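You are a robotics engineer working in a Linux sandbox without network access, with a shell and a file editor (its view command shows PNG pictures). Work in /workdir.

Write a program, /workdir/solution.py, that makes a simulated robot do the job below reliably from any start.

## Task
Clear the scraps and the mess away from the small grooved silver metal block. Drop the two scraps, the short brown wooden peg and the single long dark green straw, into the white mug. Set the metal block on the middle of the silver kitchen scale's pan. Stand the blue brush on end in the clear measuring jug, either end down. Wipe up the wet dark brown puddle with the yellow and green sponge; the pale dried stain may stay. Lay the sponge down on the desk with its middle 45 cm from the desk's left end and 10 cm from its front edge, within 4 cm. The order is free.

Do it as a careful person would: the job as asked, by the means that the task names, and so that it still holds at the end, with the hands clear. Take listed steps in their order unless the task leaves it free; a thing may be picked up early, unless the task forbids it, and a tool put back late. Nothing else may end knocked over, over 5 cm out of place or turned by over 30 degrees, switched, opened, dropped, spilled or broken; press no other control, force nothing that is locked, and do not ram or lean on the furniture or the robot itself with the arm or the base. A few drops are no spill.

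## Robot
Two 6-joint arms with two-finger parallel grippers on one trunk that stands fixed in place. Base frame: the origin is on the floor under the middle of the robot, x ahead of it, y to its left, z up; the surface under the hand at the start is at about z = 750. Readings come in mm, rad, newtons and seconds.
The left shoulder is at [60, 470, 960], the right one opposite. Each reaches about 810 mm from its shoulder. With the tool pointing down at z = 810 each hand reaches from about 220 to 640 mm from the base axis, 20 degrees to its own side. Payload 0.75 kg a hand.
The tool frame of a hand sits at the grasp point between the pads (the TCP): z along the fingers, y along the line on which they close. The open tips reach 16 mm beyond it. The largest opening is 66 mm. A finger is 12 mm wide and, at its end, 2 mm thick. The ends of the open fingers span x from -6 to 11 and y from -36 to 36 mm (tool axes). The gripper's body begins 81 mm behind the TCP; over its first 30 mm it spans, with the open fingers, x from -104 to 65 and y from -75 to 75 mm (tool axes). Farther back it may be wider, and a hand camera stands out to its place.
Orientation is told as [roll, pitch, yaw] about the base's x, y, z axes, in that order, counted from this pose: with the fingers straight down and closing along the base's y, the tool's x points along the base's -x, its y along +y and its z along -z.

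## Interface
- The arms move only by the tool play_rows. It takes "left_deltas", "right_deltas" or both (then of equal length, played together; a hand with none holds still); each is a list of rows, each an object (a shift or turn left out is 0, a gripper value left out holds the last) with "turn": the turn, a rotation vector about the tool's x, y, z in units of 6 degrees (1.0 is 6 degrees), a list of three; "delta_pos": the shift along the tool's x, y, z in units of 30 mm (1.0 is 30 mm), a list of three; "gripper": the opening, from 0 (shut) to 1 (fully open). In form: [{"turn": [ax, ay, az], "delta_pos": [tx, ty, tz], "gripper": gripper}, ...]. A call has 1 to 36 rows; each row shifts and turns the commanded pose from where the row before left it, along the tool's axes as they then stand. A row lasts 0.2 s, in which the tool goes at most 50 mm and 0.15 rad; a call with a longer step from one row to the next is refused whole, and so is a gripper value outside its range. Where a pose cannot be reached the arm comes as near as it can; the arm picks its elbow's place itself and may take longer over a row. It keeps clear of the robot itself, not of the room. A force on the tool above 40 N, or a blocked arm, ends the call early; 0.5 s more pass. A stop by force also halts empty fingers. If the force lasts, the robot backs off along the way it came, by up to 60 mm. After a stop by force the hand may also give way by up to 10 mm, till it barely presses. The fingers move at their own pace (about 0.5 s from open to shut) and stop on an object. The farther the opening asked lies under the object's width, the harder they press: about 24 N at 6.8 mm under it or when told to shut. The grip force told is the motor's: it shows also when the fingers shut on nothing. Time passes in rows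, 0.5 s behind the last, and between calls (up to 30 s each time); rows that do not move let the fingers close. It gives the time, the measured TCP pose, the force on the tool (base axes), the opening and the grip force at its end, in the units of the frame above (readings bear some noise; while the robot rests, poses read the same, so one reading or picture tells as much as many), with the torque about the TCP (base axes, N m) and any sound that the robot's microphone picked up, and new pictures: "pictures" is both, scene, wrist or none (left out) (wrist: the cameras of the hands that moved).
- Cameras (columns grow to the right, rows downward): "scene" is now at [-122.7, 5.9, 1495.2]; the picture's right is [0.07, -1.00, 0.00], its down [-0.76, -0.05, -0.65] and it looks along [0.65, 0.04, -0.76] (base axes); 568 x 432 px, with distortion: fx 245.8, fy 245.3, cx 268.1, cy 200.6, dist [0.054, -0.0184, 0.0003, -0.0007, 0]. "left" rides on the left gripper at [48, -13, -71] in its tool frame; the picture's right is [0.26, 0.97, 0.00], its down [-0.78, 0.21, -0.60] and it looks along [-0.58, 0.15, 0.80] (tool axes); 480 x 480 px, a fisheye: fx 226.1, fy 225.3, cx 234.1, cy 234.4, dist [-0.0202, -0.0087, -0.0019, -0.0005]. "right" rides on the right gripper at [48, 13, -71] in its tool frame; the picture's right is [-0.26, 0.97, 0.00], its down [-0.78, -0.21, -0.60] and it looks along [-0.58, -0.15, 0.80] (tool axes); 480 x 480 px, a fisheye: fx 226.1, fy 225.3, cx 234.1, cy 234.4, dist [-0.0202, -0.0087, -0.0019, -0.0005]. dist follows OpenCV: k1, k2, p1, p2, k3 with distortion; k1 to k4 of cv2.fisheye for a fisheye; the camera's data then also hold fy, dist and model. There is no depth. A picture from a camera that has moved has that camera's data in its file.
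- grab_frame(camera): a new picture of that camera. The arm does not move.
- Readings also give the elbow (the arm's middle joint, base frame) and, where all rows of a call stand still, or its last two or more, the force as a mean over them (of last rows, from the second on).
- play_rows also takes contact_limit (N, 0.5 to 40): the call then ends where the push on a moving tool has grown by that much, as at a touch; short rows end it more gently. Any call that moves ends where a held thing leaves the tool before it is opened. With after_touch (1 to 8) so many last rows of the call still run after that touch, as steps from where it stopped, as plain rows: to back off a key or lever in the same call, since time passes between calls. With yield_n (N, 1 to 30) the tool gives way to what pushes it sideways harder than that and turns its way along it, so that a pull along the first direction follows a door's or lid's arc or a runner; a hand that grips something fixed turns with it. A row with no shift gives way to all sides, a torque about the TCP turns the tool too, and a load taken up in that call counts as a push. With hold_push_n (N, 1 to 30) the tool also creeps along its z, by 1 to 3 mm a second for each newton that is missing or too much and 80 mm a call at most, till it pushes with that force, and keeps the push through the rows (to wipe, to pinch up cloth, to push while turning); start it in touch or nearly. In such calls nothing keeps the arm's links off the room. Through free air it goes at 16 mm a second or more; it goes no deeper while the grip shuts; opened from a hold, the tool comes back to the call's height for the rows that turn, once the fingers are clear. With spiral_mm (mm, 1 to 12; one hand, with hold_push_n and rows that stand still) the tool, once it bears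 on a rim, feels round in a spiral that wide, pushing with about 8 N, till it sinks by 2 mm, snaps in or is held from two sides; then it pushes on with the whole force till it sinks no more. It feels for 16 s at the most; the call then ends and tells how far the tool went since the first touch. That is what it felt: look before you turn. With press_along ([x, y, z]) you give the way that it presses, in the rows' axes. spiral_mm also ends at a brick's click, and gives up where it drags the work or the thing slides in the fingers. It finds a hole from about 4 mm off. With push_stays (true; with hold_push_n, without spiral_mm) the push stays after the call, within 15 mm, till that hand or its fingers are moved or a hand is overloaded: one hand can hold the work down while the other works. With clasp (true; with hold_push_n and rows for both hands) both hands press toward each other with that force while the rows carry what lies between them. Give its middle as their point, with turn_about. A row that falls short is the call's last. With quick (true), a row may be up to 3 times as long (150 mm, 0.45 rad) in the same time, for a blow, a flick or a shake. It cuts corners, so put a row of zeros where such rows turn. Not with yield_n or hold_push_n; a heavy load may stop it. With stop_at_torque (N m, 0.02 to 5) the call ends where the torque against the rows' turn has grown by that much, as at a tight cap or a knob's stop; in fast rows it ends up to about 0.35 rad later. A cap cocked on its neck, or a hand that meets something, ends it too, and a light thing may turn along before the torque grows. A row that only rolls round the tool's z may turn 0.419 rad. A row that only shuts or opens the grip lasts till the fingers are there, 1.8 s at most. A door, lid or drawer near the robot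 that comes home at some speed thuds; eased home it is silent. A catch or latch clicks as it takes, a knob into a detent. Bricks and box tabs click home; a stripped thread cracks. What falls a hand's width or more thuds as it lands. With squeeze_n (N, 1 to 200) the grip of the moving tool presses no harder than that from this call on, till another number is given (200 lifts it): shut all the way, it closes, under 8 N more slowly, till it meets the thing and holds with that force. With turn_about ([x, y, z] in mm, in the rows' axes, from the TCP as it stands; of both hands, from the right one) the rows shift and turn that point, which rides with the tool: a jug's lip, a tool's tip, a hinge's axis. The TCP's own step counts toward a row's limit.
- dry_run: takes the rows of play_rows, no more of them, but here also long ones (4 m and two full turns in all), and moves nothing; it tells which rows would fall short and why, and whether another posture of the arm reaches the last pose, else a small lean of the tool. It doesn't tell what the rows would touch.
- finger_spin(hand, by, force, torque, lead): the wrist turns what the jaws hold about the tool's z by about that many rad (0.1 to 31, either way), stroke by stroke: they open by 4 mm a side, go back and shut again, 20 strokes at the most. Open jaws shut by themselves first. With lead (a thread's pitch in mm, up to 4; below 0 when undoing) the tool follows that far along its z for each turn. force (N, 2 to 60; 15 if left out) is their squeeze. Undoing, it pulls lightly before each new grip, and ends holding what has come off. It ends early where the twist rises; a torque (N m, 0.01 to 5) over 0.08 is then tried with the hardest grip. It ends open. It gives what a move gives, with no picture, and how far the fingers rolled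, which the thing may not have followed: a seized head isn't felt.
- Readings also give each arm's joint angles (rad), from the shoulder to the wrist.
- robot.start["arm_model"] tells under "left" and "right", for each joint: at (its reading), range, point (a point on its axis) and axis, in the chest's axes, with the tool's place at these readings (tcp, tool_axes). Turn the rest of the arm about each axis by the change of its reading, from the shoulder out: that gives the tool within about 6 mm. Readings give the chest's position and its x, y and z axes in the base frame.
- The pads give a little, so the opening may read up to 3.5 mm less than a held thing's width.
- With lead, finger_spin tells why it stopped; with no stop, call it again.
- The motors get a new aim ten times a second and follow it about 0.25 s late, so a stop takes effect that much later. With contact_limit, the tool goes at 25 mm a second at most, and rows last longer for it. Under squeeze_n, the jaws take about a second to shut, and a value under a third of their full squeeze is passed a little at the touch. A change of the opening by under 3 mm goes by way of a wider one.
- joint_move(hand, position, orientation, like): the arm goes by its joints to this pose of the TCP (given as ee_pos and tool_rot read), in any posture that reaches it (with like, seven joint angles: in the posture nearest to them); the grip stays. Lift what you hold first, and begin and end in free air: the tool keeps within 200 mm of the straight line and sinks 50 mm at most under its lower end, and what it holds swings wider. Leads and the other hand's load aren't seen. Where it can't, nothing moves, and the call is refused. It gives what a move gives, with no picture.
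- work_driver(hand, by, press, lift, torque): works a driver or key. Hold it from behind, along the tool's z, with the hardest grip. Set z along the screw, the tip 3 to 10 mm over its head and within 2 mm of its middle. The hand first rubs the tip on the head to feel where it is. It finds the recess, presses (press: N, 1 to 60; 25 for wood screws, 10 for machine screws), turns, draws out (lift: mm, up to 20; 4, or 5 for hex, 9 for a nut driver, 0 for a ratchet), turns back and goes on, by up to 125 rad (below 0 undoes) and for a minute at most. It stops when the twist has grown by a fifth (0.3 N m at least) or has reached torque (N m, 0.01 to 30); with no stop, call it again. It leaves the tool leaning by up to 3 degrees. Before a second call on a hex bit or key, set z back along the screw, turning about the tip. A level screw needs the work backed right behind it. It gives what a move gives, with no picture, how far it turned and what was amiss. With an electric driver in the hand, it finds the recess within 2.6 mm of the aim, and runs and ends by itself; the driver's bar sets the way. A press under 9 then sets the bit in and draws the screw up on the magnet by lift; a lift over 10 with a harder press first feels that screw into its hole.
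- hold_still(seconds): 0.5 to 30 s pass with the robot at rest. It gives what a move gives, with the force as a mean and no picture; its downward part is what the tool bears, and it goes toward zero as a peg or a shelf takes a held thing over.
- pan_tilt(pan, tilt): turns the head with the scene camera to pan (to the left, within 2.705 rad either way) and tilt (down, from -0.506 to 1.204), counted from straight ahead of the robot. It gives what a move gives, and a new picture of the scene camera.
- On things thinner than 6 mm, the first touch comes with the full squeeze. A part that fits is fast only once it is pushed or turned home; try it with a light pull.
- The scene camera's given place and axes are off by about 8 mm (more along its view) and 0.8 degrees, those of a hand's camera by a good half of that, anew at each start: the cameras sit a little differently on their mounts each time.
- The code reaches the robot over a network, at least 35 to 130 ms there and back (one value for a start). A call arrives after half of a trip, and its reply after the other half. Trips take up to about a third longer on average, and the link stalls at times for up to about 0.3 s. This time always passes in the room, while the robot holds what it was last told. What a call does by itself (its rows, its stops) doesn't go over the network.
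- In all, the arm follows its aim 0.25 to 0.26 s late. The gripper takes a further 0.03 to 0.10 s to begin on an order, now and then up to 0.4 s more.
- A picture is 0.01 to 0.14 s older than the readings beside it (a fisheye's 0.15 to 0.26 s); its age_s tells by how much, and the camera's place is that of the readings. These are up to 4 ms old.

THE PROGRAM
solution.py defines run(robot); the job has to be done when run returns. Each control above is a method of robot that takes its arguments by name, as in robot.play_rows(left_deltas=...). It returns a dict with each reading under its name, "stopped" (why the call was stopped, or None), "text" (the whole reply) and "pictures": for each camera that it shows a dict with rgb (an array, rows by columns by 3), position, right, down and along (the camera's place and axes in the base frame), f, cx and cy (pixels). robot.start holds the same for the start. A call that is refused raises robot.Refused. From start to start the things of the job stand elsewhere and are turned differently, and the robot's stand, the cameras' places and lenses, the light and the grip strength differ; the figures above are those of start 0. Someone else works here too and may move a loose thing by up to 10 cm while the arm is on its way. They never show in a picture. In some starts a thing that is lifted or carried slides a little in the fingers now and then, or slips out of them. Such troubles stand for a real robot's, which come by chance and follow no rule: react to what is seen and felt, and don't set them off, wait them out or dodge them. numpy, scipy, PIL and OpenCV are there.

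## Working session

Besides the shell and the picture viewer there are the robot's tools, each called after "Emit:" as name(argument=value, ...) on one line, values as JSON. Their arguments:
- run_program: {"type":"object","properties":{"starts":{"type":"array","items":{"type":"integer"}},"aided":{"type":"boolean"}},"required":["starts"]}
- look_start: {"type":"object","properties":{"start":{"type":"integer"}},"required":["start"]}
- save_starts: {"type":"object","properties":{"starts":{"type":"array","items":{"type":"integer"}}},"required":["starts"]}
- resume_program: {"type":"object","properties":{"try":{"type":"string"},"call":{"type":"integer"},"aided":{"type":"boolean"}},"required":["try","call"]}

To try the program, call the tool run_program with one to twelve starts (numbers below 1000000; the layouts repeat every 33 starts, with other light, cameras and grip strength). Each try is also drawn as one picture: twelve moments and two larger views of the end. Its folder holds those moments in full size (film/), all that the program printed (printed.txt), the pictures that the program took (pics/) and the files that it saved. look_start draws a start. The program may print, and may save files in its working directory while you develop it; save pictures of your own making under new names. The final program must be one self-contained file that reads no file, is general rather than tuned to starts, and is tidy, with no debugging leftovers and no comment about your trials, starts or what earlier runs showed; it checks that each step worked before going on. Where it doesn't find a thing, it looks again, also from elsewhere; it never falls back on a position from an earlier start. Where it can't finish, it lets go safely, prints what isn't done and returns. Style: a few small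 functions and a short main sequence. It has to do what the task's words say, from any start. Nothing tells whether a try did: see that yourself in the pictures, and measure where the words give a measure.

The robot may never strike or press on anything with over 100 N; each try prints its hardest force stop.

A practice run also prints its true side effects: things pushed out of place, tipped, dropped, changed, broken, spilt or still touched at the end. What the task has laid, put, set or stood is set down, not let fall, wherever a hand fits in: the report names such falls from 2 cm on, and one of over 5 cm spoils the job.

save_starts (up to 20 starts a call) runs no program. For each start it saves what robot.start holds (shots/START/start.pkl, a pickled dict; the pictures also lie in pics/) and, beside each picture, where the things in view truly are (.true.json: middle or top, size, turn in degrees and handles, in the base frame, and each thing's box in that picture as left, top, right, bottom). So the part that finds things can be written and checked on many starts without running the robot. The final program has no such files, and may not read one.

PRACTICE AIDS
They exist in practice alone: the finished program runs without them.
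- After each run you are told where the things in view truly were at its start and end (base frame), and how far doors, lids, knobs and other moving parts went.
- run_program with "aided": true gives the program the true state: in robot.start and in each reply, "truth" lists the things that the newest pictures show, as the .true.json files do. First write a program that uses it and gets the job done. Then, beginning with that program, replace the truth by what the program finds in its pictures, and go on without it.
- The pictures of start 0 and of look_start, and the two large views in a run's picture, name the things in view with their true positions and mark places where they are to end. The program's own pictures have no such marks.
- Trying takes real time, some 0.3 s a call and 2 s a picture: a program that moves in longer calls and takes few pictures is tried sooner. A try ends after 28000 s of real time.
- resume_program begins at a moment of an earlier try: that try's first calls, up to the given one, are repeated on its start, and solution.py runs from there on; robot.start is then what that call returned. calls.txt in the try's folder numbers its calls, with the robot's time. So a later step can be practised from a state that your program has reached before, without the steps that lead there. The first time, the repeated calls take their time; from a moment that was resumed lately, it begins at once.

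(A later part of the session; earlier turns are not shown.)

```bash
cd /workdir; ls; wc -l src/*.py; cat src/a_head.py; cat src/c_move.py
```

```text
__pycache__
dev
pics
runs
shots
solution.py
src
src_v1
src_v2
start0
view
   50 src/a_head.py
  326 src/b_see.py
  232 src/c_move.py
  411 src/d_job.py
 1019 total
"""Tidies the desk: scraps into the mug, block onto the scale, puddle wiped, sponge laid down, brush into the jug.

The head camera finds the things and checks each result; a hand's own camera guides the last
centimetres.  Lengths are in mm and angles in degrees, in the base frame, unless told otherwise.
"""
from collections import namedtuple
from copy import copy

import cv2
import numpy as np
from scipy import ndimage
from scipy.spatial.transform import Rotation

DESK = 750.0
RIM = 94.0  # the mug's height
UP = np.array([0.0, 0.0, 1.0])
WORK_AREA = ((190, 720), (-330, 590))


def ramp(value, low, high):
    """0 at low, 1 at high, and straight in between."""
    return np.clip((value - low) / (high - low), 0, 1)


def heading(angle):
    return np.array([np.cos(np.radians(angle)), np.sin(np.radians(angle)), 0.0])


def bearing(vector):
    return np.degrees(np.arctan2(vector[1], vector[0]))


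def wrap(angle, period=360):
    return (angle + period / 2) % period - period / 2


def gap(a, b):
    """The level distance of two points."""
    return np.hypot(a[0] - b[0], a[1] - b[1])


def turn_about_z(angle):
    return Rotation.from_euler("z", angle, degrees=True).as_matrix()


def grid(*axes):
    """Every combination of the given values, one a row."""
    return np.stack(np.meshgrid(*axes, indexing="ij"), -1).reshape(-1, len(axes)).astype(float)


# ---------------------------------------------------------------- moving
# A pose is (x, y, z, angle, lean): the fingers close across the heading angle, and lean toward it.

OPEN = 66.0
FULL_SQUEEZE = 200
NOTHING = np.zeros((0, 3))
Plan = namedtuple("Plan", "merit poses detail")


class Setback(Exception):
    """A step did not go as it should."""


def tool_axes(pose):
    return Rotation.from_euler("ZY", [pose[3], -pose[4]], degrees=True).as_matrix() @ np.diag([-1.0, 1.0, -1.0])


def pose_with(point, place, angle, lean):
    """The pose that brings a point of the tool's frame to a place."""
    return np.array([*(place - tool_axes([0, 0, 0, angle, lean]) @ point), angle, lean])


def shifted(pose, shift):
    return np.array(pose, float) + [*shift, 0, 0]


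def raised(pose, height):
    return shifted(pose, height * UP)


def subdivided(poses, shift, turn):
    """Poses along the lines from the first pose through the others, at most that shift and that turn apart."""
    way = []
    for start, end in zip(poses, poses[1:]):
        count = max(np.linalg.norm((end - start)[:3]) / shift, np.linalg.norm((end - start)[3:]) / turn, 1)
        way += list(np.linspace(start, end, int(np.ceil(count)) + 1)[1:])
    return way


def hand_points(opening):
    """Points on the fingers, their rail, the two cameras and the wrist, in the tool's frame."""
    fingers = [(x, side * (opening / 2 + thick), z) for side in (1, -1)
               for z, thick, ends in ((16, 3, (-5, 10)), (0, 11, (-11, 13)), (-25, 21, (-18, 17)), (-55, 28, (-26, 20)))
               for x in ends]
    return np.vstack([fingers, grid([-35, 28], [-75, -50, -25, 0, 25, 50, 75], [-77]), grid([-104, -70], [-22, 22], [-81, -125]),
                      grid([65], [-28, 0, 28], [-64, -90]), circle(50, -130, 8), circle(45, -200, 8)])


OPEN_HAND = hand_points(OPEN)


def clearance(pose, points, posts):
    """How far points of the tool's frame keep from upright posts, each (x, y, radius, top)."""
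    points = pose[:3] + points @ tool_axes(pose).T
    beside = np.linalg.norm(points[:, None, :2] - posts[:, :2], axis=-1) - posts[:, 2]
    return np.maximum(beside, points[:, None, 2] - posts[:, 3]).min()


class Arm:
    """One arm. Its soft joints trail their aim, so the aim is taken up anew wherever the hand has come down to rest."""
    LINK, HAND, REACH, SWIVEL = 303.0, 200.0, 592.0, 163.0
    STAND_FRONT, STAND_TOP = 162.0, 878.0

    def __init__(self, robot, side):
        self.robot, self.side = robot, side
        self.shoulder = np.add(robot.start["chest position"], robot.start["arm_model"][side]["point"][1])
        self.rest = np.array([250, 600 if side == "left" else -450, 1080, 0, 0], float)
        self.mount, self.mount_score = None, 0
        self.offsets = []
        self.load, self.picked_at = NOTHING, None
        self.read(robot.start)
        self.aim_where_it_is()

    def read(self, reply):
        self.position = np.array(reply[self.side + "_ee_pos"], float)
        self.axes = Rotation.from_euler("xyz", reply[self.side + "_tool_rot"]).as_matrix() @ np.diag([-1.0, 1.0, -1.0])
        self.opening = reply[self.side + "_grip_width"]
        self.squeeze = reply[self.side + "_grip_force"]

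    def holds(self):
        return len(self.load) > 0 and self.opening > 2 and self.squeeze > 1.5

    def offset(self):
        """From a place as the head camera tells it to the same place as this arm reads it, learnt at each grasp."""
        return np.array([*np.median(self.offsets or [[0, 0]], 0), 0])

    def aim_where_it_is(self):
        angle = bearing(self.axes[:, 1]) - 90
        lean = np.degrees(np.arctan2(self.axes[:, 2] @ heading(angle), -self.axes[2, 2]))
        self.aim, self.aim_axes = self.unwound([*self.position, angle, lean]), self.axes

    def to_wrist(self, pose):
        return pose[:3] - self.HAND * tool_axes(pose)[:, 2] - self.shoulder

    def swivel(self, pose):
        """How far the hand is turned from the way that the arm points."""
        return wrap(pose[3] - bearing(self.to_wrist(pose)))

    def unwound(self, pose):
        """The same pose, with its angle within half a turn of the way that the arm points."""
        pose = np.array(pose, float)
        pose[3] = bearing(self.to_wrist(pose)) + self.swivel(pose)
        return pose

    def within_reach(self, pose):
        """The nearest pose that neither overstretches nor overwinds the arm, and is clear of the robot's stand."""
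        wrist = self.to_wrist(pose)
        waist = bearing(wrist)
        excess = np.hypot(*wrist[:2]) - np.sqrt(self.REACH ** 2 - wrist[2] ** 2)
        pose = shifted(pose, -max(excess, 0) * heading(waist))
        pose[3] = np.clip(pose[3], waist - self.SWIVEL, waist + self.SWIVEL)
        x, _, z = (pose[:3] + OPEN_HAND @ tool_axes(pose).T).T
        pose[0] += np.max(self.STAND_FRONT - x - np.maximum(z - self.STAND_TOP, 0), initial=0)
        return pose

    def strain(self, pose):
        """0 for an easy pose, more near the arm's limits or with the wrist stretched out, and infinite beyond them."""
        wrist = self.to_wrist(pose)
        distance, waist = np.linalg.norm(wrist), bearing(wrist)
        if not 170 < distance < self.REACH - 4 or abs(self.swivel(pose)) > self.SWIVEL - 8:
            return np.inf
        slope = np.arcsin(wrist[2] / distance) - np.arccos(distance / 2 / self.LINK)
        forearm, fingers = np.cos(slope) * heading(waist) + np.sin(slope) * UP, tool_axes(pose)[:, 2]
        bend = np.degrees(np.arccos(forearm @ fingers))
        hinge = np.cross(forearm, fingers)
        twist = np.degrees(np.arctan2(np.linalg.norm(np.cross(hinge, heading(waist + 90))), hinge @ heading(waist + 90)))
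        if not 14 < bend < 118 or twist > 140:
            return np.inf
        cramp = gap(self.within_reach(self.unwound(pose)), pose)
        return 12 * ramp(distance, 550, self.REACH) + 12 * ramp(bend, 26, 14) + 8 * ramp(twist, 90, 140) + cramp

    def choose(self, options, shape, posts):
        """Of options, each (cost, poses, detail), the one that is easiest and leaves most room, as a plan."""
        def plan(cost, poses, detail):
            cost += max(self.strain(pose) for pose in poses)
            room = min(clearance(pose, shape, posts) for pose in poses) if np.isfinite(cost) else 0
            return Plan(min(room, 30) + 2 * min(room, 10) - cost, poses, detail)
        return max((plan(*option) for option in options), key=lambda candidate: candidate.merit)

    def within_limits(self, plan):
        if not np.isfinite(plan.merit):
            raise Setback(f"the {self.side} arm does not reach that far")
        return plan

    def way(self, poses, step):
        """Poses along the lines from the first pose through the others, in steps that the arm can follow."""
        return subdivided(poses[:1] + [self.within_reach(pose) for pose in subdivided(poses, step, 6)], 45, 8)

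    def play(self, rows, **options):
        """Tells whether the arm got through all the rows."""
        try:
            reply = self.robot.play_rows(**{self.side + "_deltas": rows}, **options)
        except self.robot.Refused as refusal:
            reply = {**self.robot.hold_still(seconds=0.5), "stopped": f"refused a move: {refusal}"}
        self.read(reply)
        short = "out of reach" in reply["text"]
        if short or reply["stopped"]:
            self.aim_where_it_is()
        if reply["stopped"]:
            raise Setback(f"the {self.side} arm was {reply['stopped']}")
        return not short

    def row_to(self, pose):
        turn = Rotation.from_matrix(self.aim_axes.T @ tool_axes(pose)).as_rotvec(degrees=True)
        shift = (pose - self.aim)[:3] @ self.aim_axes
        self.aim, self.aim_axes = pose, tool_axes(pose)
        return {"turn": list(turn / 6), "delta_pos": list(shift / 30)}

    def follow(self, way, **options):
        return all(self.play([self.row_to(pose) for pose in way[first:first + 36]], **options)
                   for first in range(0, len(way), 36))

    def go(self, pose, step=30):
        """Goes to a pose in a straight line; where the arm falls short on the way, it goes on from there."""
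        pose = self.unwound(pose)
        for near_enough in (1, 12, 12):
            if np.linalg.norm(pose - self.aim) < near_enough or self.follow(self.way([self.aim, pose], step)):
                return
        raise Setback(f"the {self.side} arm does not get to its aim")

    def ease(self, pose):
        """Goes down slowly, which is when friction is least fickle."""
        self.go(pose, step=14)
        self.aim = np.array([*self.position, *self.aim[3:]])

    def settle(self, pose):
        self.go(raised(pose, max(self.aim[2] - pose[2], 28)))
        self.ease(pose)

    def press(self, force, way):
        """Follows the way while the hand sinks till it pushes down with that force."""
        self.follow(way, hold_push_n=force, press_along=list(-UP @ self.aim_axes))
        self.aim = np.array([*self.position, *self.aim[3:]])

    def touch_down(self, force):
        for _ in range(8):
            height = self.position[2]
            self.press(force, [self.aim] * 10)
            if height - self.position[2] < 1.5 * force:
                return
        raise Setback(f"the {self.side} hand feels nothing under it")

    def grip(self, opening, squeeze=FULL_SQUEEZE):
        self.play([{"gripper": opening / OPEN}, {}, {}], squeeze_n=squeeze)

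    def release(self, opening=OPEN):
        self.load = NOTHING
        self.grip(opening)

    def look(self):
        """The hand camera's view. Where the open finger tips show well, they tell how the camera sits on its mount."""
        view = View(self.robot.grab_frame(camera=self.side)["pictures"][self.side])
        in_tool = view.told_in(self.position, self.axes)
        tips = find(in_tool, OPEN_TIPS, (0, 0, 16), 9, depth=1.5) if self.opening > OPEN - 1 else None
        if tips and tips.score > self.mount_score:
            self.mount, self.mount_score = in_tool.position - tips.at + 16 * UP, tips.score
        if self.mount_score:
            view.position = self.position + self.axes @ self.mount
        return view

    def shape(self):
        return np.vstack([hand_points(self.opening), self.load])

    def travel(self, pose, posts):
        """Rises as far as the things in the way need, and goes over to the pose or to above it."""
        pose, shape, posts = self.unwound(pose), self.shape(), np.vstack([posts, [0, 0, 2000, DESK + 25]])
        for height in np.arange(DESK, 1250, 20):
            start, end = (raised(corner, max(height - corner[2], 0)) for corner in (self.aim, pose))
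            if all(clearance(passing, shape, posts) > 55 for passing in [start] + self.way([start, end], 20)):
                break
        self.go(start, step=20)
        self.go(end)
```

```bash
cd /workdir; cat src/d_job.py
```

```text
# ---------------------------------------------------------------- knowing where things are

# Upright posts that cover each thing: (along, across, radius, height).
POSTS = {
    "block": [(0, 0, 26, 20)],
    "peg": [(x, 0, 6, 9) for x in range(-20, 21, 10)],
    "straw": [(x, 0, 5, 6) for x in range(-60, 61, 12)],
    "sponge": [(x, y, 22, 32) for x in (-27, 0, 27) for y in (-12, 12)],
    "brush": [(x, 0, 15, 30) for x in range(-115, 90, 20)] + [(102, 0, 26, 40)],
    "scale": [(x, y, 30, 18) for x in range(-85, 86, 34) for y in range(-60, 61, 30)],
    "mug": [(0, 0, 41, 95), (0, 0, 70, 85)],
    "jug": [(0, 0, 64, 145), (0, 0, 90, 135)],
    "standing brush": [(70, 0, 45, 245)],
}
FIXTURES = ("scale", "mug", "jug", "desk's corner")


def placed(points, thing):
    """Points of a thing's own frame in the base frame."""
    return np.array(points, float) @ turn_about_z(thing.angle).T + thing.at


def pan_middle(scale):
    """The pan lies behind the scale's display and keys."""
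    return scale.at + 18 * heading(wrap(scale.angle, 180)) + 18 * UP


def sponge_goal(corner):
    return placed([100, -450, 0], corner)


class Room:
    """The robot's arms, and what it knows of the things on the desk, as the head camera tells their places."""

    def __init__(self, robot):
        self.robot = robot
        self.left, self.right = Arm(robot, "left"), Arm(robot, "right")
        self.things, self.wet = {}, NOTHING
        self.dropped, self.wiped = set(), False

    def head_view(self, pan=0.3, tilt=0.92):
        return View(self.robot.pan_tilt(pan=pan, tilt=tilt)["pictures"]["scene"])

    def survey(self):
        """Looks the desk over."""
        view = self.head_view()
        found = {name: find(view, model) for name, model in MODELS.items()}
        found.update({name: found[name] or self.things.get(name) for name in FIXTURES})
        if found["scale"] and not found["block"]:
            found["block"] = find(view, BLOCK_ON_PAN, pan_middle(found["scale"]), 75)
        if found["jug"] and (standing := find(view, BRUSH_IN_JUG, found["jug"].at, 30)):
            found.update({"standing brush": standing, "brush": None})
        self.things = {name: thing for name, thing in found.items() if thing}
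        self.wet = wet_places(view)

    def other_views(self):
        yield self.head_view(0.6, 0.8)
        yield self.head_view(0.0, 1.05)
        for arm, place in ((self.left, (320, 400)), (self.left, (420, 180)), (self.right, (340, -130))):
            arm.travel([*place, DESK + 270, bearing(place - arm.shoulder[:2]) + 150, 0], self.posts())
            view = arm.look()
            arm.travel(arm.rest, self.posts())
            yield view

    def need(self, name):
        """The thing as last seen; if the survey missed it, it is looked for from elsewhere."""
        if name not in self.things:
            thing = next(filter(None, (find(view, MODELS[name]) for view in self.other_views())), None)
            if thing is None:
                raise Setback(f"the {name} is nowhere to be seen")
            self.things[name] = thing
        return self.things[name]

    def posts(self, *ignored):
        posts = [(*placed([x, y, 0], thing)[:2], radius, thing.at[2] + height) for name, thing in self.things.items()
                 if name not in ignored for x, y, radius, height in POSTS.get(name, [])]
        return np.array(posts + [(0, 0, 1, 0)], float)


def sight(arm, model, expected, limit, depth=0):
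    """The thing as the hand's camera shows it, no farther than limit from where it is expected."""
    thing = find(arm.look(), model, expected.at, limit + 60, expected.angle, depth)
    if thing is None or gap(thing.at, expected.at) > limit:
        raise Setback(f"the {arm.side} hand's camera does not show the thing where it was")
    return thing


# ---------------------------------------------------------------- picking up and setting down

# Where along a thing it may be held, at which turns to it, how high the finger tips go, how wide the fingers open, how
# hard they squeeze, how wide they may then stay, the wanted, least and most lean, and points that outline the thing.
Hold = namedtuple("Hold", "spots turns tips opening squeeze widths leans body")
HOLDS = {
    "block": Hold([0], [0, 90, 180, 270], 0, 60, FULL_SQUEEZE, (33, 42), (0, -20, 25), grid([-19, 19], [-19, 19], [0, 20])),
    "peg": Hold([0, -8, 8], [0, 180], 0, 28, FULL_SQUEEZE, (4, 12), (0, -20, 30), grid([-25, 0, 25], [0], [4])),
    "straw": Hold([-30, 30, -40, 40, -50, 50], [0, 180], 0, 26, FULL_SQUEEZE, (2, 10), (-15, -25, 25),
                  grid([-61, -30, 0, 30, 61], [0], [3])),
    "sponge": Hold([0, -12, 12], [0, 180], 12, OPEN, 8, (15, 58), (0, -20, 20), grid([-45, 0, 45], [-30, 30], [0, 32])),
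    "brush": Hold([-85], [0, 180], 0, 48, FULL_SQUEEZE, (19, 29), (-15, -20, 20),
                  [(x, 0, np.interp(x, [-125, -65, 20, 100], [15, 18, 27, 36])) for x in range(-125, 120, 12)] + [(125, 0, 21)]),
}
FINGER_TIPS = np.array([2.5, 0.0, 16.0])
HIGH_LOOK, LOW_LOOK = 115, 48  # how high the finger tips hover


def grasp_pose(hold, thing, spot, turn, lean):
    return pose_with(FINGER_TIPS, placed([spot, 0, hold.tips], thing), thing.angle + turn, lean)


def plan_grasp(room, arm, name):
    """A long thing is best held with its longer end toward the tool's +x, so that it can be turned upright."""
    hold, thing = HOLDS[name], room.need(name)
    wanted, least, most = hold.leans
    options = []
    for spot, turn, lean in grid(hold.spots, hold.turns, np.arange(least, most + 1, 5)):
        pose = grasp_pose(hold, thing, spot, turn, lean)
        backward = abs(spot) > 20 and spot * np.cos(np.radians(turn)) < 0
        cost = 0.3 * abs(lean - (-wanted if backward else wanted)) + 0.2 * abs(spot) + 15 * backward
        options.append((cost + 0.02 * abs(arm.swivel(pose)), [pose, raised(pose, 130)], (spot, turn, lean)))
    return arm.choose(options, hand_points(hold.opening), room.posts(name))


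def hover_over(room, arm, name, grasp):
    """Brings the open fingers to just above their grasp, by the hand's camera; gives the thing as the arm reads it.

    The hand leans otherwise than it reads, so the thing seems to drift as the hand comes down; that drift is carried on.
    """
    hold, thing = HOLDS[name], room.things[name]
    on_pan = name == "block" and thing.at[2] > DESK + 9
    model = BLOCK_ON_PAN if on_pan else BRUSH_HANDLE if name == "brush" else MODELS[name]
    thing = thing._replace(at=thing.at + arm.offset())
    arm.travel(raised(grasp_pose(hold, thing, *grasp), 140), room.posts())
    seen = []
    for height, limit, tolerance in ((HIGH_LOOK, 50, 16), (LOW_LOOK, 25, 7)):
        for _ in range(3):
            arm.settle(raised(grasp_pose(hold, thing, *grasp), height - hold.tips))
            thing = sight(arm, model, thing, limit, depth=2 if name in ("block", "sponge") else 0)
            if gap(grasp_pose(hold, thing, *grasp), arm.position) < tolerance:
                break
        seen.append(grasp_pose(hold, thing, *grasp)[:3] * [1, 1, 0])
    return thing._replace(at=thing.at + (seen[1] - seen[0]) * (LOW_LOOK - model.height) / (HIGH_LOOK - LOW_LOOK))


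def pick(room, arm, name):
    hold, grasp = HOLDS[name], arm.within_limits(plan_grasp(room, arm, name)).detail
    arm.release()
    thing = hover_over(room, arm, name, grasp)
    pose = grasp_pose(hold, thing, *grasp)
    arm.grip(hold.opening)
    arm.ease(raised(pose, 36 - hold.tips))
    arm.ease(raised(pose, 18))
    if hold.tips:
        arm.ease(pose)
    else:
        arm.touch_down(6)
        thing = thing._replace(at=thing.at + (arm.position[2] - pose[2]) * UP)
        if arm.position[2] > pose[2] + 16:
            raise Setback(f"the fingers landed on something beside the {name}")
    arm.load = (placed(hold.body, thing) - arm.position) @ tool_axes(pose)
    arm.picked_at = np.array([*arm.position, *pose[3:]])
    arm.grip(0, hold.squeeze)
    if not hold.widths[0] < arm.opening < hold.widths[1]:
        arm.release(hold.opening)
        raise Setback(f"the fingers missed the {name}")
    arm.offsets.append((thing.at - room.things.pop(name).at)[:2])


def plan_set_down(room, arm, places, cost=lambda place: 0):
    """The hand drifts toward the shoulder as it rises, so the fingers are best opened across that line."""
    middle = arm.load.mean(0)
    rise = -((arm.load - middle) @ tool_axes(arm.picked_at).T)[:, 2].min()
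    options = []
    for place in places:
        for swivel in range(-160, 161, 20):
            pose = pose_with(middle, place + rise * UP, bearing(place - arm.shoulder) + swivel, arm.picked_at[4])
            options.append((cost(place) + 0.4 * abs(wrap(swivel, 180)) + 0.02 * abs(swivel), [pose, raised(pose, 100)], None))
    plan = arm.choose(options, arm.shape(), room.posts(*["scale"] * int(places[0][2] > DESK + 9)))
    return shifted(arm.within_limits(plan).poses[0], arm.offset())


def set_down(room, arm, pose):
    """Lowers what the hand holds till it stands, lets go and rises; a soft thing is hardly pressed."""
    arm.travel(raised(pose, 60), room.posts())
    arm.settle(raised(pose, 32))
    arm.ease(raised(pose, 16))
    arm.touch_down(2 if arm.squeeze < 15 else 5)
    arm.release(OPEN if arm.squeeze < 15 else min(arm.opening + 28, OPEN))
    arm.go(raised(arm.aim, 80), step=10)


def fetch(room, arm, name):
    """Picks a thing up; if this arm can't get at it well, the other one first brings it to a free place between them."""
    other = room.left if arm is room.right else room.right
    if plan_grasp(room, arm, name).merit < min(plan_grasp(room, other, name).merit, 0):
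        front = room.need("desk's corner").at[0]
        places = grid(front + np.arange(50, 200, 20), np.arange(-100, 200, 20), [DESK])
        pick(room, other, name)
        set_down(room, other, plan_set_down(room, other, places, lambda place: 0.4 * max(gap(place, arm.shoulder), 540)))
        other.travel(other.rest, room.posts())
        room.survey()
    pick(room, arm, name)


def put_back(room, arm):
    if arm.holds():
        set_down(room, arm, arm.picked_at)


# ---------------------------------------------------------------- the steps

def weigh_block(room):
    room.need("scale")
    fetch(room, room.right, "block")
    set_down(room, room.right, plan_set_down(room, room.right, [pan_middle(room.need("scale"))]))


def block_is_weighed(room):
    block, scale = room.things.get("block"), room.things.get("scale")
    return bool(block and scale) and np.linalg.norm(block.at - pan_middle(scale)) < 15


def plan_upright(room, arm, place, headroom):
    """The pose in which the long thing in the hand hangs nearly upright, with its far end at the place.

    The hand is best turned across the head camera's view, where it hides nothing.
    """
    near, far = sorted(arm.load[[0, -1]], key=np.linalg.norm)
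    along = far - near
    side, droop = np.sign(along[0]), np.degrees(np.arctan2(along[2], abs(along[0])))
    options = []
    for slope, angle in grid([76, 82, 89], range(-180, 180, 10)):
        pose = pose_with(far, place, angle, side * (slope - droop))
        cost = 0.1 * abs(wrap(angle + 90 * (side - 1) + 75)) + 0.5 * abs(slope - 82)
        options.append((cost, [pose, raised(pose, headroom)], None))
    return arm.within_limits(arm.choose(options, hand_points(arm.opening), room.posts())).poses[0]


def find_rim(room, arm):
    """Looks down into the mug, and follows it if it has been moved; gives the mug as the arm reads it."""
    mug = room.need("mug")
    mug = mug._replace(at=mug.at + arm.offset())
    for _ in range(3):
        pose = pose_with(np.array([45.0, 0, 105]), mug.at + RIM * UP, bearing(mug.at - arm.shoulder), 0)
        arm.travel(raised(pose, 25), room.posts())
        arm.settle(pose)
        expected, mug = mug, sight(arm, MUG_FROM_ABOVE, mug, 130, depth=3)
        if gap(mug.at, expected.at) < 30:
            break
    arm.settle(pose_with(np.array([20.0, 0, 55]), mug.at + RIM * UP, *arm.aim[3:]))
    return sight(arm, MUG_FROM_CLOSE, mug, 25, depth=2)


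def drop_in_mug(room, name):
    arm = room.left
    room.need("mug")
    fetch(room, arm, name)
    rim = find_rim(room, arm).at + RIM * UP
    if name == "straw":
        pose = plan_upright(room, arm, rim - 50 * UP, 110)
        arm.travel(raised(pose, 110), room.posts())
        arm.settle(raised(pose, 70))
    else:
        pose = pose_with(arm.load.mean(0), rim - 6 * UP, *arm.aim[3:])
        arm.settle(raised(pose, 22))
    arm.ease(pose)
    if not arm.holds():
        raise Setback(f"the {name} has left the fingers")
    arm.release(26)
    room.dropped.add(name)
    arm.go(raised(arm.aim, 100), step=20)


def is_in_mug(room, name):
    return name in room.dropped and name not in room.things


def strokes_over(wet, angle):
    """Where the sponge's middle goes, lane by lane to and fro, to cover the wet places with its length at that angle."""
    axes = turn_about_z(angle)
    along, across, _ = (wet @ axes).T
    count = int(np.ceil((np.ptp(along) + 1) / 64))
    middle, way = (along.min() + along.max()) / 2, []
    for lane in middle + (np.arange(count) - (count - 1) / 2) * np.ptp(along) / count:
        inside = across[abs(along - lane) < 33]
        if len(inside):
            spare = max(50 - np.ptp(inside), 0) / 2
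            way += [axes @ [lane, end, DESK] for end in (inside.min() - spare, inside.max() + spare)] * 4
    return way


def wipe(room, arm):
    """Presses the sponge down a little and rubs it over the largest cluster of wet places."""
    wet = room.wet[np.linalg.norm(room.wet - room.wet[len(room.wet) // 2], axis=1) < 150]
    sole = arm.load[::2].mean(0)
    options = []
    for angle in range(-180, 180, 15):
        poses = [pose_with(sole, place, angle, arm.picked_at[4]) for place in strokes_over(wet, angle)]
        options.append((0.5 * len(poses) + 0.02 * abs(arm.swivel(poses[0])), poses[::8] + poses[1::8], poses))
    plan = arm.within_limits(arm.choose(options, arm.shape(), room.posts()))
    poses = [shifted(pose, arm.offset()) for pose in plan.detail]
    arm.travel(raised(poses[0], 60), room.posts())
    arm.settle(raised(poses[0], 30))
    arm.ease(raised(poses[0], 12))
    arm.touch_down(4)
    arm.press(4, arm.way([arm.aim] + [arm.unwound(raised(pose, arm.aim[2] - pose[2])) for pose in poses], 10))
    room.wiped = True


def wipe_and_lay_sponge(room):
    arm, goal = room.left, sponge_goal(room.need("desk's corner"))
    fetch(room, arm, "sponge")
    pose = plan_set_down(room, arm, [goal])
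    for _ in range(3):
        if len(room.wet) == 0:
            break
        wipe(room, arm)
        arm.travel(raised(pose, 60), room.posts())
        room.wet = wet_places(room.head_view())
    set_down(room, arm, pose)


def desk_is_dry(room):
    return room.wiped and len(room.wet) == 0


def sponge_is_laid(room):
    sponge, corner = room.things.get("sponge"), room.things.get("desk's corner")
    return bool(sponge and corner) and gap(sponge.at, sponge_goal(corner)) < 22


def centre_over_jug(room, arm, pose, limit):
    """Shifts the hand till the head camera shows the brush's head on the jug's axis; gives the pose that does it."""
    for _ in range(4):
        arm.settle(pose)
        view = room.head_view()
        points = arm.position + arm.load @ arm.axes.T
        jug = find(view, MODELS["jug"], room.things["jug"].at, limit)
        head = find(view, hanging_brush(points[-9:-1] - points[-1]), points[-1], 80)
        if not jug or not head:
            raise Setback("the head camera does not show both the jug and the brush")
        room.things["jug"] = jug
        miss = (jug.at - head.at) * [1, 1, 0]
        pose = np.array([*(arm.position + miss)[:2], *pose[2:]])
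        if np.linalg.norm(miss) < 8:
            return pose
    raise Setback("the brush does not get over the jug")


def stand_brush(room):
    arm = room.left
    room.need("jug")
    fetch(room, arm, "brush")
    pose = shifted(plan_upright(room, arm, room.need("jug").at + 4 * UP, 175), arm.offset())
    arm.travel(raised(pose, 200), room.posts())
    pose = raised(centre_over_jug(room, arm, raised(pose, 170), 130), -170)
    arm.ease(raised(pose, 110))
    if not find(room.head_view(), MODELS["jug"], room.things["jug"].at, 8):
        raise Setback("the brush has caught on the jug")
    arm.ease(raised(pose, 60))
    arm.ease(raised(pose, 22))
    arm.touch_down(4)
    arm.release()
    arm.go(shifted(arm.aim, -110 * arm.aim_axes[:, 2]), step=10)


STEPS = [
    (weigh_block, {"the block is not on the middle of the scale's pan": block_is_weighed}),
    (lambda room: drop_in_mug(room, "peg"), {"the peg is not in the mug": lambda room: is_in_mug(room, "peg")}),
    (lambda room: drop_in_mug(room, "straw"), {"the straw is not in the mug": lambda room: is_in_mug(room, "straw")}),
    (wipe_and_lay_sponge, {"the puddle is not wiped up": desk_is_dry, "the sponge is not in its place": sponge_is_laid}),
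    (stand_brush, {"the brush does not stand in the jug": lambda room: "standing brush" in room.things}),
]


def attempt(action, *arguments):
    """Tells whether an action went through without a setback."""
    try:
        action(*arguments)
    except Setback as setback:
        print(setback)
        return False
    return True


def recover(room):
    """Sets down whatever the hands hold, takes them out of the head camera's way and looks the desk over."""
    for arm in (room.left, room.right):
        any(attempt(put_back, room, arm) for _ in range(3))
        if len(arm.load):
            attempt(arm.release)
        any(attempt(arm.travel, arm.rest, room.posts()) for _ in range(3))
    room.survey()


def see_to(room, step, checks, tries):
    """Does a step, and again if need be, till the pictures show that it has worked."""
    for _ in range(tries):
        if all(check(room) for check in checks.values()):
            return
        attempt(step, room)
        recover(room)


def run(robot):
    room = Room(robot)
    recover(room)
    for tries in (4, 2):
        for step, checks in STEPS:
            see_to(room, step, checks, tries)
    undone = [fault for _, checks in STEPS for fault, check in checks.items() if not check(room)]
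    print("Not done: " + "; ".join(undone) if undone else "All done.")
```

```bash
cd /workdir; cat src/b_see.py
```

```text
# ---------------------------------------------------------------- seeing

CLIPPED = 245


class View:
    """A picture with its camera, and maps that tell how each pixel's colour differs from the desk's."""

    def __init__(self, picture):
        self.camera = picture
        self.position = np.array(picture["position"], float)
        self.axes = np.array([picture[axis] for axis in ("right", "down", "along")], float)
        self.close = picture["model"] == "fisheye"
        logs = np.log(picture["rgb"].astype(np.float32) + 10)
        red, green, blue = np.moveaxis(logs - self.desk_colour(logs), -1, 0)
        clipped = (picture["rgb"] > CLIPPED) & (picture["rgb"][..., 2:] < 225)
        red, green = (np.where(clipped[..., i], np.maximum(part, blue), part) for i, part in enumerate((red, green)))
        cool, light, leafy = blue - red, (red + green + blue) / 3, green - (red + blue) / 2
        lit = ramp(light, -1.1, -0.7)
        self.maps = {
            "light": light,
            "cool": cool,
            "wood": ramp(cool, 0.4, 0.1) * ramp(leafy, 0.25, 0.15) * lit,
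            "grey": ramp(cool, 0.05, 0.45) * ramp(cool, 1.0, 0.8) * ramp(leafy, 0.25, 0.15) * lit,
            "green": ramp(green - red, 0.2, 0.8) * ramp(leafy, 0.05, 0.2),
            "blue": ramp(cool, 0.55, 1.15) * ramp(leafy, 0.15, 0.05) * ramp(blue, -1.0, -0.6),
            "yellow": ramp(leafy, 0.12, 0.28) * ramp(green - red, -0.04, 0.04) * ramp(red, -0.6, -0.4),
            "wet": ramp(red - green, 0.2, 0.4) * ramp(cool, -0.2, -0.5) * ramp(light, -0.3, -0.5) * ramp(red, -1.35, -1.05),
            "haze": ramp(cool, 0.01, 0.12) * ramp(cool, 0.32, 0.24) * lit,
            "dark": ramp(red, 0, -1.6),
            "brown": 0.2 - light,
            "shine": ramp(blue, -0.6, 0.5),
        }

    def desk_colour(self, logs):
        """The wood's usual brightness, with the hue that it has where it is not overexposed."""
        points = grid(np.arange(270, 650, 8), np.arange(-300, 450, 8), [DESK])
        colours = np.stack([self.sample(logs[..., i], points) for i in range(3)], -1)
        colours = colours[colours[:, 0] > np.percentile(colours[:, 0], 97) - 0.6]
        warmth = colours[:, 0] - colours[:, 2]
        wood = colours[abs(warmth - np.percentile(warmth, 75)) < 0.12]
        plain = wood[wood[:, 0] <= max(np.log(CLIPPED + 10), np.percentile(wood[:, 0], 15))]
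        return (np.median(plain - plain[:, 2:], 0) + np.median(wood[:, 2])).astype(np.float32)

    def told_in(self, origin, axes):
        """The same view, with the camera's place told in another frame."""
        view = copy(self)
        view.position, view.axes = (self.position - origin) @ axes, self.axes @ axes
        return view

    def project(self, points):
        """The pixel columns and rows of points."""
        x, y, z = np.moveaxis((points - self.position) @ self.axes.T, -1, 0).astype(np.float32)
        k = [float(value) for value in self.camera["dist"]]
        radius = np.hypot(x, y) + 1e-6
        if self.close:
            angle = np.arctan2(radius, z)
            a2 = np.minimum(angle, 1.4) ** 2
            scale = angle * (1 + a2 * (k[0] + a2 * (k[1] + a2 * (k[2] + a2 * k[3])))) / radius
        else:
            z = np.maximum(z, 1)
            a2 = np.minimum(radius / z, 1.6) ** 2
            scale = (1 + a2 * (k[0] + a2 * (k[1] + a2 * k[4]))) / z
        return self.camera["cx"] + self.camera["f"] * scale * x, self.camera["cy"] + self.camera["fy"] * scale * y

    def sample(self, image, points):
        """The values of an image, or of the map of that name, where points show in it."""
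        image = self.maps[image] if isinstance(image, str) else image
        columns, rows = self.project(points)
        return ndimage.map_coordinates(image, [rows, columns], order=1, mode="constant")


Found = namedtuple("Found", "at angle score")
Model = namedtuple("Model", "height step turn period hint score least")


def circle(radius, z=0.0, count=24):
    return np.array([radius * heading(angle) + z * UP for angle in np.arange(count) * 360 / count])


def outline(length, width, margins, corner=8.0, count=5):
    """Points along a rectangle's four sides, so far outside it as each of the margins tells."""
    along, across = (np.linspace(corner - size / 2, size / 2 - corner, count) for size in (length, width))
    margins = np.array(margins, float)
    return np.vstack([grid(along, side * (width / 2 + margins), [0]) for side in (1, -1)]
                     + [grid(side * (length / 2 + margins), across, [0]) for side in (1, -1)])


def blob(cue, radius):
    """A quick hint for where a thing may be: much of the cue in a disc."""
    return lambda probe: probe(cue, np.vstack([circle(radius, count=8), circle(radius / 2, count=5)])).mean(-1)


def speck(cue, inner, outer):
    """A quick hint for where a small thing may be: more of the cue in a disc than in most of a ring around."""
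    return lambda probe: blob(cue, inner)(probe) - np.sort(probe(cue, circle(outer, count=12)), -1)[:, 8]


def edge_contrast(probe, cue, length, width, corner):
    margins = np.array([1.0, 3.0, 6.0])
    return (probe(cue, outline(length, width, -margins, corner)).mean(-1)
            - probe(cue, outline(length, width, margins, corner)).mean(-1))


def ridge(probe, cue, length, width, count):
    """How well a rod of that size stands out, along all its length and no farther."""
    def relief(along, across=0):
        middle = sum(probe(cue, grid(along, [across + y], [0])) for y in (-width / 3, 0, width / 3)) / 3
        return middle - np.maximum(*(probe(cue, grid(along, [across + y], [0])) for y in (-width / 2 - 5, width / 2 + 5)))
    body = np.sort(relief(np.linspace(2 - length / 2, length / 2 - 2, count)), -1)
    strength = np.maximum((body.mean(-1) + body[:, count // 4]) / 2, 1e-3)
    beyond = [np.maximum(relief(side * (length / 2 + np.array([3, 7, 14])), across), 0).mean(-1)
              for side in (1, -1) for across in (-5, 0, 5)]
    return np.sqrt(strength) * ramp(np.max(beyond, 0) / strength, 0.7, 0)


def straw_score(probe):
    return ridge(probe, "dark", 123, 5, 20) * ramp(probe("dark", grid(np.linspace(-55, 55, 6), [-12, 12], [0])).mean(-1), 0.6, 0.3)


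def peg_score(probe):
    """A short brown rod; unlike a shadow at a thing's foot, it has the bare desk's hue on both sides."""
    rod = grid([-16, -8, 0, 8, 16], [-2, 0, 2], [0])
    brown = ramp(probe("cool", rod).mean(-1), 0.1, -0.1) * ramp(probe("dark", rod).mean(-1), 0.8, 0.3)
    desk = probe("wood", outline(49, 9, [10], 0, 4)).mean(-1)
    tint = np.maximum(*(abs(probe("cool", grid([-20, -7, 7, 20], [y], [0])).mean(-1)) for y in (-13, 13)))
    return ridge(probe, "brown", 49, 8, 12) * brown * ramp(desk, 0.6, 0.85) * (1 - 0.4 * ramp(tint, 0.05, 0.13))


def fourfold(*points):
    return np.vstack([np.array([(x, y, 0) for x, y in points]) @ turn_about_z(angle).T for angle in (0, 90, 180, 270)])


METAL = fourfold((6, 6), (10, 10), (14, 14), (17, 17), (17.3, 11), (11, 17.3), (3.5, 3.5))
GROOVES = fourfold((10, 0), (12, 4), (12, -4), (15, 0))


def groove_score(probe):
    """The block's cut face: a bright cross with arrow heads, and dark grooves between its arms."""
    return probe("shine", METAL).mean(-1) - probe("shine", GROOVES).mean(-1)


def block_score(probe):
    pattern = groove_score(probe)
    grey = probe("grey", METAL).mean(-1) - probe("grey", outline(38, 38, [12], -4, 4)).mean(-1)
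    return np.minimum(pattern + 0.1, 2 * grey) + 0.3 * (pattern + grey)


def sponge_score(probe):
    """Green side up or, failing that, yellow side up."""
    return np.maximum(edge_contrast(probe, "green", 90, 60, 9),
                      edge_contrast(probe, "yellow", 90, 60, 9) * ramp(blob("yellow", 25)(probe), 0.5, 0.8))


def sponge_hint(probe):
    return blob("green", 25)(probe) + blob("yellow", 25)(probe)


def scale_score(probe):
    return edge_contrast(probe, "grey", 220, 170, 18) * ramp(blob("grey", 70)(probe), 0, 0.5)


def brush_contrast(probe, inside, outside):
    """The origin is the middle of the brush; its head lies toward +x, and higher than the handle's end."""
    def blue(points):
        return probe("blue", np.c_[points[:, :2], np.interp(points[:, 0], [-125, -65, 20, 100], [-10, -7, 2, 11])]).mean(-1)
    return blue(inside) - blue(outside)


def handle_score(probe):
    along = [-105, -85, -65, -45, -25]
    return brush_contrast(probe, np.vstack([grid(along, [-8, -4, 4, 8]), grid([-123, -120, -116], [-3, 3])]),
                          np.vstack([grid(along, [-17, -13, 13, 17]), grid([-127, -131, -138], [-3, 3])]))


def brush_score(probe):
    neck = brush_contrast(probe, grid([10, 40, 70], [-3, 3]), grid([10, 40, 65], [-16, 16]))
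    head = brush_contrast(probe, circle(15, count=10) + [102, 0, 0], circle(28, count=10)[np.arange(-3, 4)] + [102, 0, 0])
    return (handle_score(probe) + neck + head) / 3


def mug_score(probe):
    """The rim: a white ring that is brighter than the inner wall, on a white body."""
    white = probe("grey", np.vstack([circle(36, count=12), circle(24, -45, 8), circle(24, -85, 8)])).mean(-1)
    inward = np.clip(probe("light", circle(37)) - probe("light", circle(30)), -0.2, 0.25).mean(-1)
    outward = np.clip(probe("shine", circle(37)) - probe("shine", circle(43)), -0.3, 0.3).mean(-1)
    return (inward + outward) * white ** 2


def ring_score(probe):
    """The mug's white rim, from close by."""
    return (probe("grey", np.vstack([circle(38), circle(36)])) - probe("grey", np.vstack([circle(40), circle(43)]))).mean(-1)


def rim_score(probe):
    """The mug from right above: the rim around a dark bottom."""
    return ring_score(probe) * ramp(probe("dark", circle(15, -85, 8)).mean(-1), 0.2, 0.6)


def jug_score(probe):
    """The outline of the clear cone, inside which the desk looks a little grey."""
    def contrast(inner, outer):
        return (probe("haze", inner, facing=True) - probe("haze", outer, facing=True)).mean(-1)

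    def flank(side, margins):
        return np.array([(0, side * (47 + 0.09 * z + margin), z) for z in np.linspace(5, 110, 8) for margin in margins])

    def foot(margins):
        return np.array([(48 + margin) * heading(angle) for angle in np.linspace(120, 240, 7) for margin in margins])
    parts = np.array([contrast(flank(side, [-3, -7]), flank(side, [3, 7])) for side in (1, -1)]
                     + [contrast(foot([-4, -9]), foot([4, 9]))])
    return (2 * parts.mean(0) + parts.min(0)) / 3 * ramp(blob("haze", 35)(probe), 0.2, 0.6)


def standing_score(probe):
    """The brush as it leans in the jug, toward +x; the origin is the middle of the jug."""
    return probe("blue", np.linspace([-20, 0, 30], [72, 0, 205], 16)).mean(-1)


def corner_score(probe):
    """The desk's front edge and its left end, from the corner where they meet."""
    def edges(margins):
        return grid(margins, np.linspace(-30, -520, 24), [0]), grid(np.linspace(30, 400, 18), np.negative(margins), [0])
    contrasts = np.array([(probe("wood", inner) - probe("wood", outer)).mean(-1)
                          for inner, outer in zip(edges([2, 6, 12]), edges([-2, -6, -12]))])
    return (contrasts.mean(0) + contrasts.min(0)) / 2


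def corner_hint(probe):
    return (probe("wood", grid([15], [-100, -200, -300], [0])) - probe("wood", grid([-15], [-100, -200, -300], [0]))
            + probe("wood", grid([80, 160, 240], [-25], [0])) - probe("wood", grid([80, 160, 240], [25], [0]))).mean(-1)


def tips_score(probe):
    """The open fingers' dark tips, in the tool's frame: their inner edges and the edges that slope away."""
    margins = np.array([0.4, 1.0, 2.0])

    def edges(side, margins):
        sloping = grid(margins, [36, 39, 42], [0])
        sloping[:, 0] += 9 - 0.32 * (sloping[:, 1] - 33)
        return [points * [1, side, 1] for points in (grid([1, 3, 5], 33 - margins, [0]), sloping)]
    contrasts = np.array([(probe("dark", inner) - probe("dark", outer)).mean(-1) for side in (1, -1)
                          for inner, outer in zip(edges(side, -margins), edges(side, margins))])
    return (contrasts.mean(0) + contrasts.min(0)) / 2


MODELS = {
    "straw": Model(3, 3, 4, 180, speck("dark", 1, 11), straw_score, 0.4),
    "peg": Model(5, 3, 10, 180, speck("brown", 2, 13), peg_score, 0.27),
    "block": Model(20, 2.5, 10, 90, speck("grey", 14, 38), block_score, 0.63),
    "sponge": Model(32, 5, 12, 180, sponge_hint, sponge_score, 0.15),
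    "brush": Model(25, 5, 4, 360, blob("blue", 6), brush_score, 0.35),
    "scale": Model(18, 6, 6, 180, blob("grey", 75), scale_score, 0.2),
    "mug": Model(RIM, 3, 0, 0, blob("grey", 36), mug_score, 0.06),
    "jug": Model(0, 4, 0, 0, blob("haze", 35), jug_score, 0.2),
    "desk's corner": Model(0, 6, 2, 24, corner_hint, corner_score, 0.3),
}
BLOCK_ON_PAN = Model(20, 2.5, 10, 90, None, groove_score, 0.2)
BRUSH_HANDLE = Model(25, 4, 5, 60, None, handle_score, 0.35)
BRUSH_IN_JUG = Model(0, 5, 8, 360, None, standing_score, 0.4)
MUG_FROM_ABOVE = Model(RIM, 2.5, 0, 0, None, rim_score, 0.25)
MUG_FROM_CLOSE = Model(RIM, 2, 0, 0, None, ring_score, 0.2)
OPEN_TIPS = Model(0, 1, 0, 0, None, tips_score, 0.4)


def hanging_brush(spine):
    """A model of the brush's neck and head, from points along them, the last of which is the head's end."""
    beyond = spine[-1] + np.outer([8, 16], (spine[-1] - spine[0]) / np.linalg.norm(spine[-1] - spine[0]))

    def score(probe):
        body = probe("blue", spine) - np.maximum(*(probe("blue", spine + [0, side, 0]) for side in (16, -16)))
        return (body.mean(-1) + body[:, -3:].mean(-1)) / 2 - probe("blue", beyond).mean(-1) / 2
    return Model(0, 3, 0, 0, None, score, 0.25)


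def rate(view, score, poses):
    """A score at each pose (x, y, z, angle); it probes the view's maps at points of the thing's own frame."""
    def probe(cue, points, facing=False):
        away = poses[:, :2] - view.position[:2]
        angle = (np.arctan2(away[:, 1], away[:, 0]) if facing else np.radians(poses[:, 3]))[:, None]
        x, y, z = np.asarray(points, float).T
        turned = np.broadcast_arrays(x * np.cos(angle) - y * np.sin(angle), x * np.sin(angle) + y * np.cos(angle), z)
        return view.sample(cue, poses[:, None, :3] + np.stack(turned, -1))
    return score(probe)


def refine(view, model, pose, depth):
    """Climbs to the best pose near the given one; depth is the first step along the line of sight."""
    steps = np.arange(-2, 3)
    for shrink in (1, 0.6, 0.35, 0.2, 0.1):
        sight = (pose[:3] - view.position) / (pose[2] - view.position[2])
        shifts = steps * model.step / 2
        moves = shrink * grid(shifts, shifts, [0], np.unique(steps * model.turn / 3), np.unique(steps * depth))
        poses = pose + moves[:, :4] + np.outer(moves[:, 4], [*sight, 0])
        scores = rate(view, model.score, poses)
        pose = poses[scores.argmax()]
    return Found(pose[:3] - model.height * UP, pose[3], scores.max())


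def find(view, model, near=None, radius=130, angle=0, depth=0):
    """Where the thing stands, on the desk or around near and level with it; None if it shows nowhere."""
    area = WORK_AREA if near is None else [(near[i] - radius, near[i] + radius) for i in (0, 1)]
    level = DESK if near is None else near[2]
    places = grid(*(np.arange(*span, model.step) for span in area), [level + model.height], [angle])
    turns = np.arange(-model.period / 2, model.period / 2, model.turn) if model.period else [0]
    if model.hint:
        places = places[np.argsort(-rate(view, model.hint, places))[:30000 // len(turns)]]
    poses = np.vstack([places + [0, 0, 0, turn] for turn in turns])
    scores = rate(view, model.score, poses)
    best = []
    for _ in range(3):
        pose = poses[scores.argmax()]
        best.append(refine(view, model, pose, depth))
        scores[np.hypot(*(poses[:, :2] - pose[:2]).T) < 20] = -1
    found = max(best, key=lambda candidate: candidate.score)
    return found if found.score >= model.least else None


def wet_places(view):
    """The points of the desk, 3 mm apart, that lie in wet patches larger than a drop."""
    xs, ys = np.arange(WORK_AREA[0][0], 620, 3), np.arange(*WORK_AREA[1], 3)
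    places = grid(xs, ys, [DESK])
    patches = ndimage.label(view.sample("wet", places).reshape(len(xs), len(ys)) > 0.5)[0].ravel()
    return places[(patches > 0) & (np.bincount(patches)[patches] >= 8)]
```

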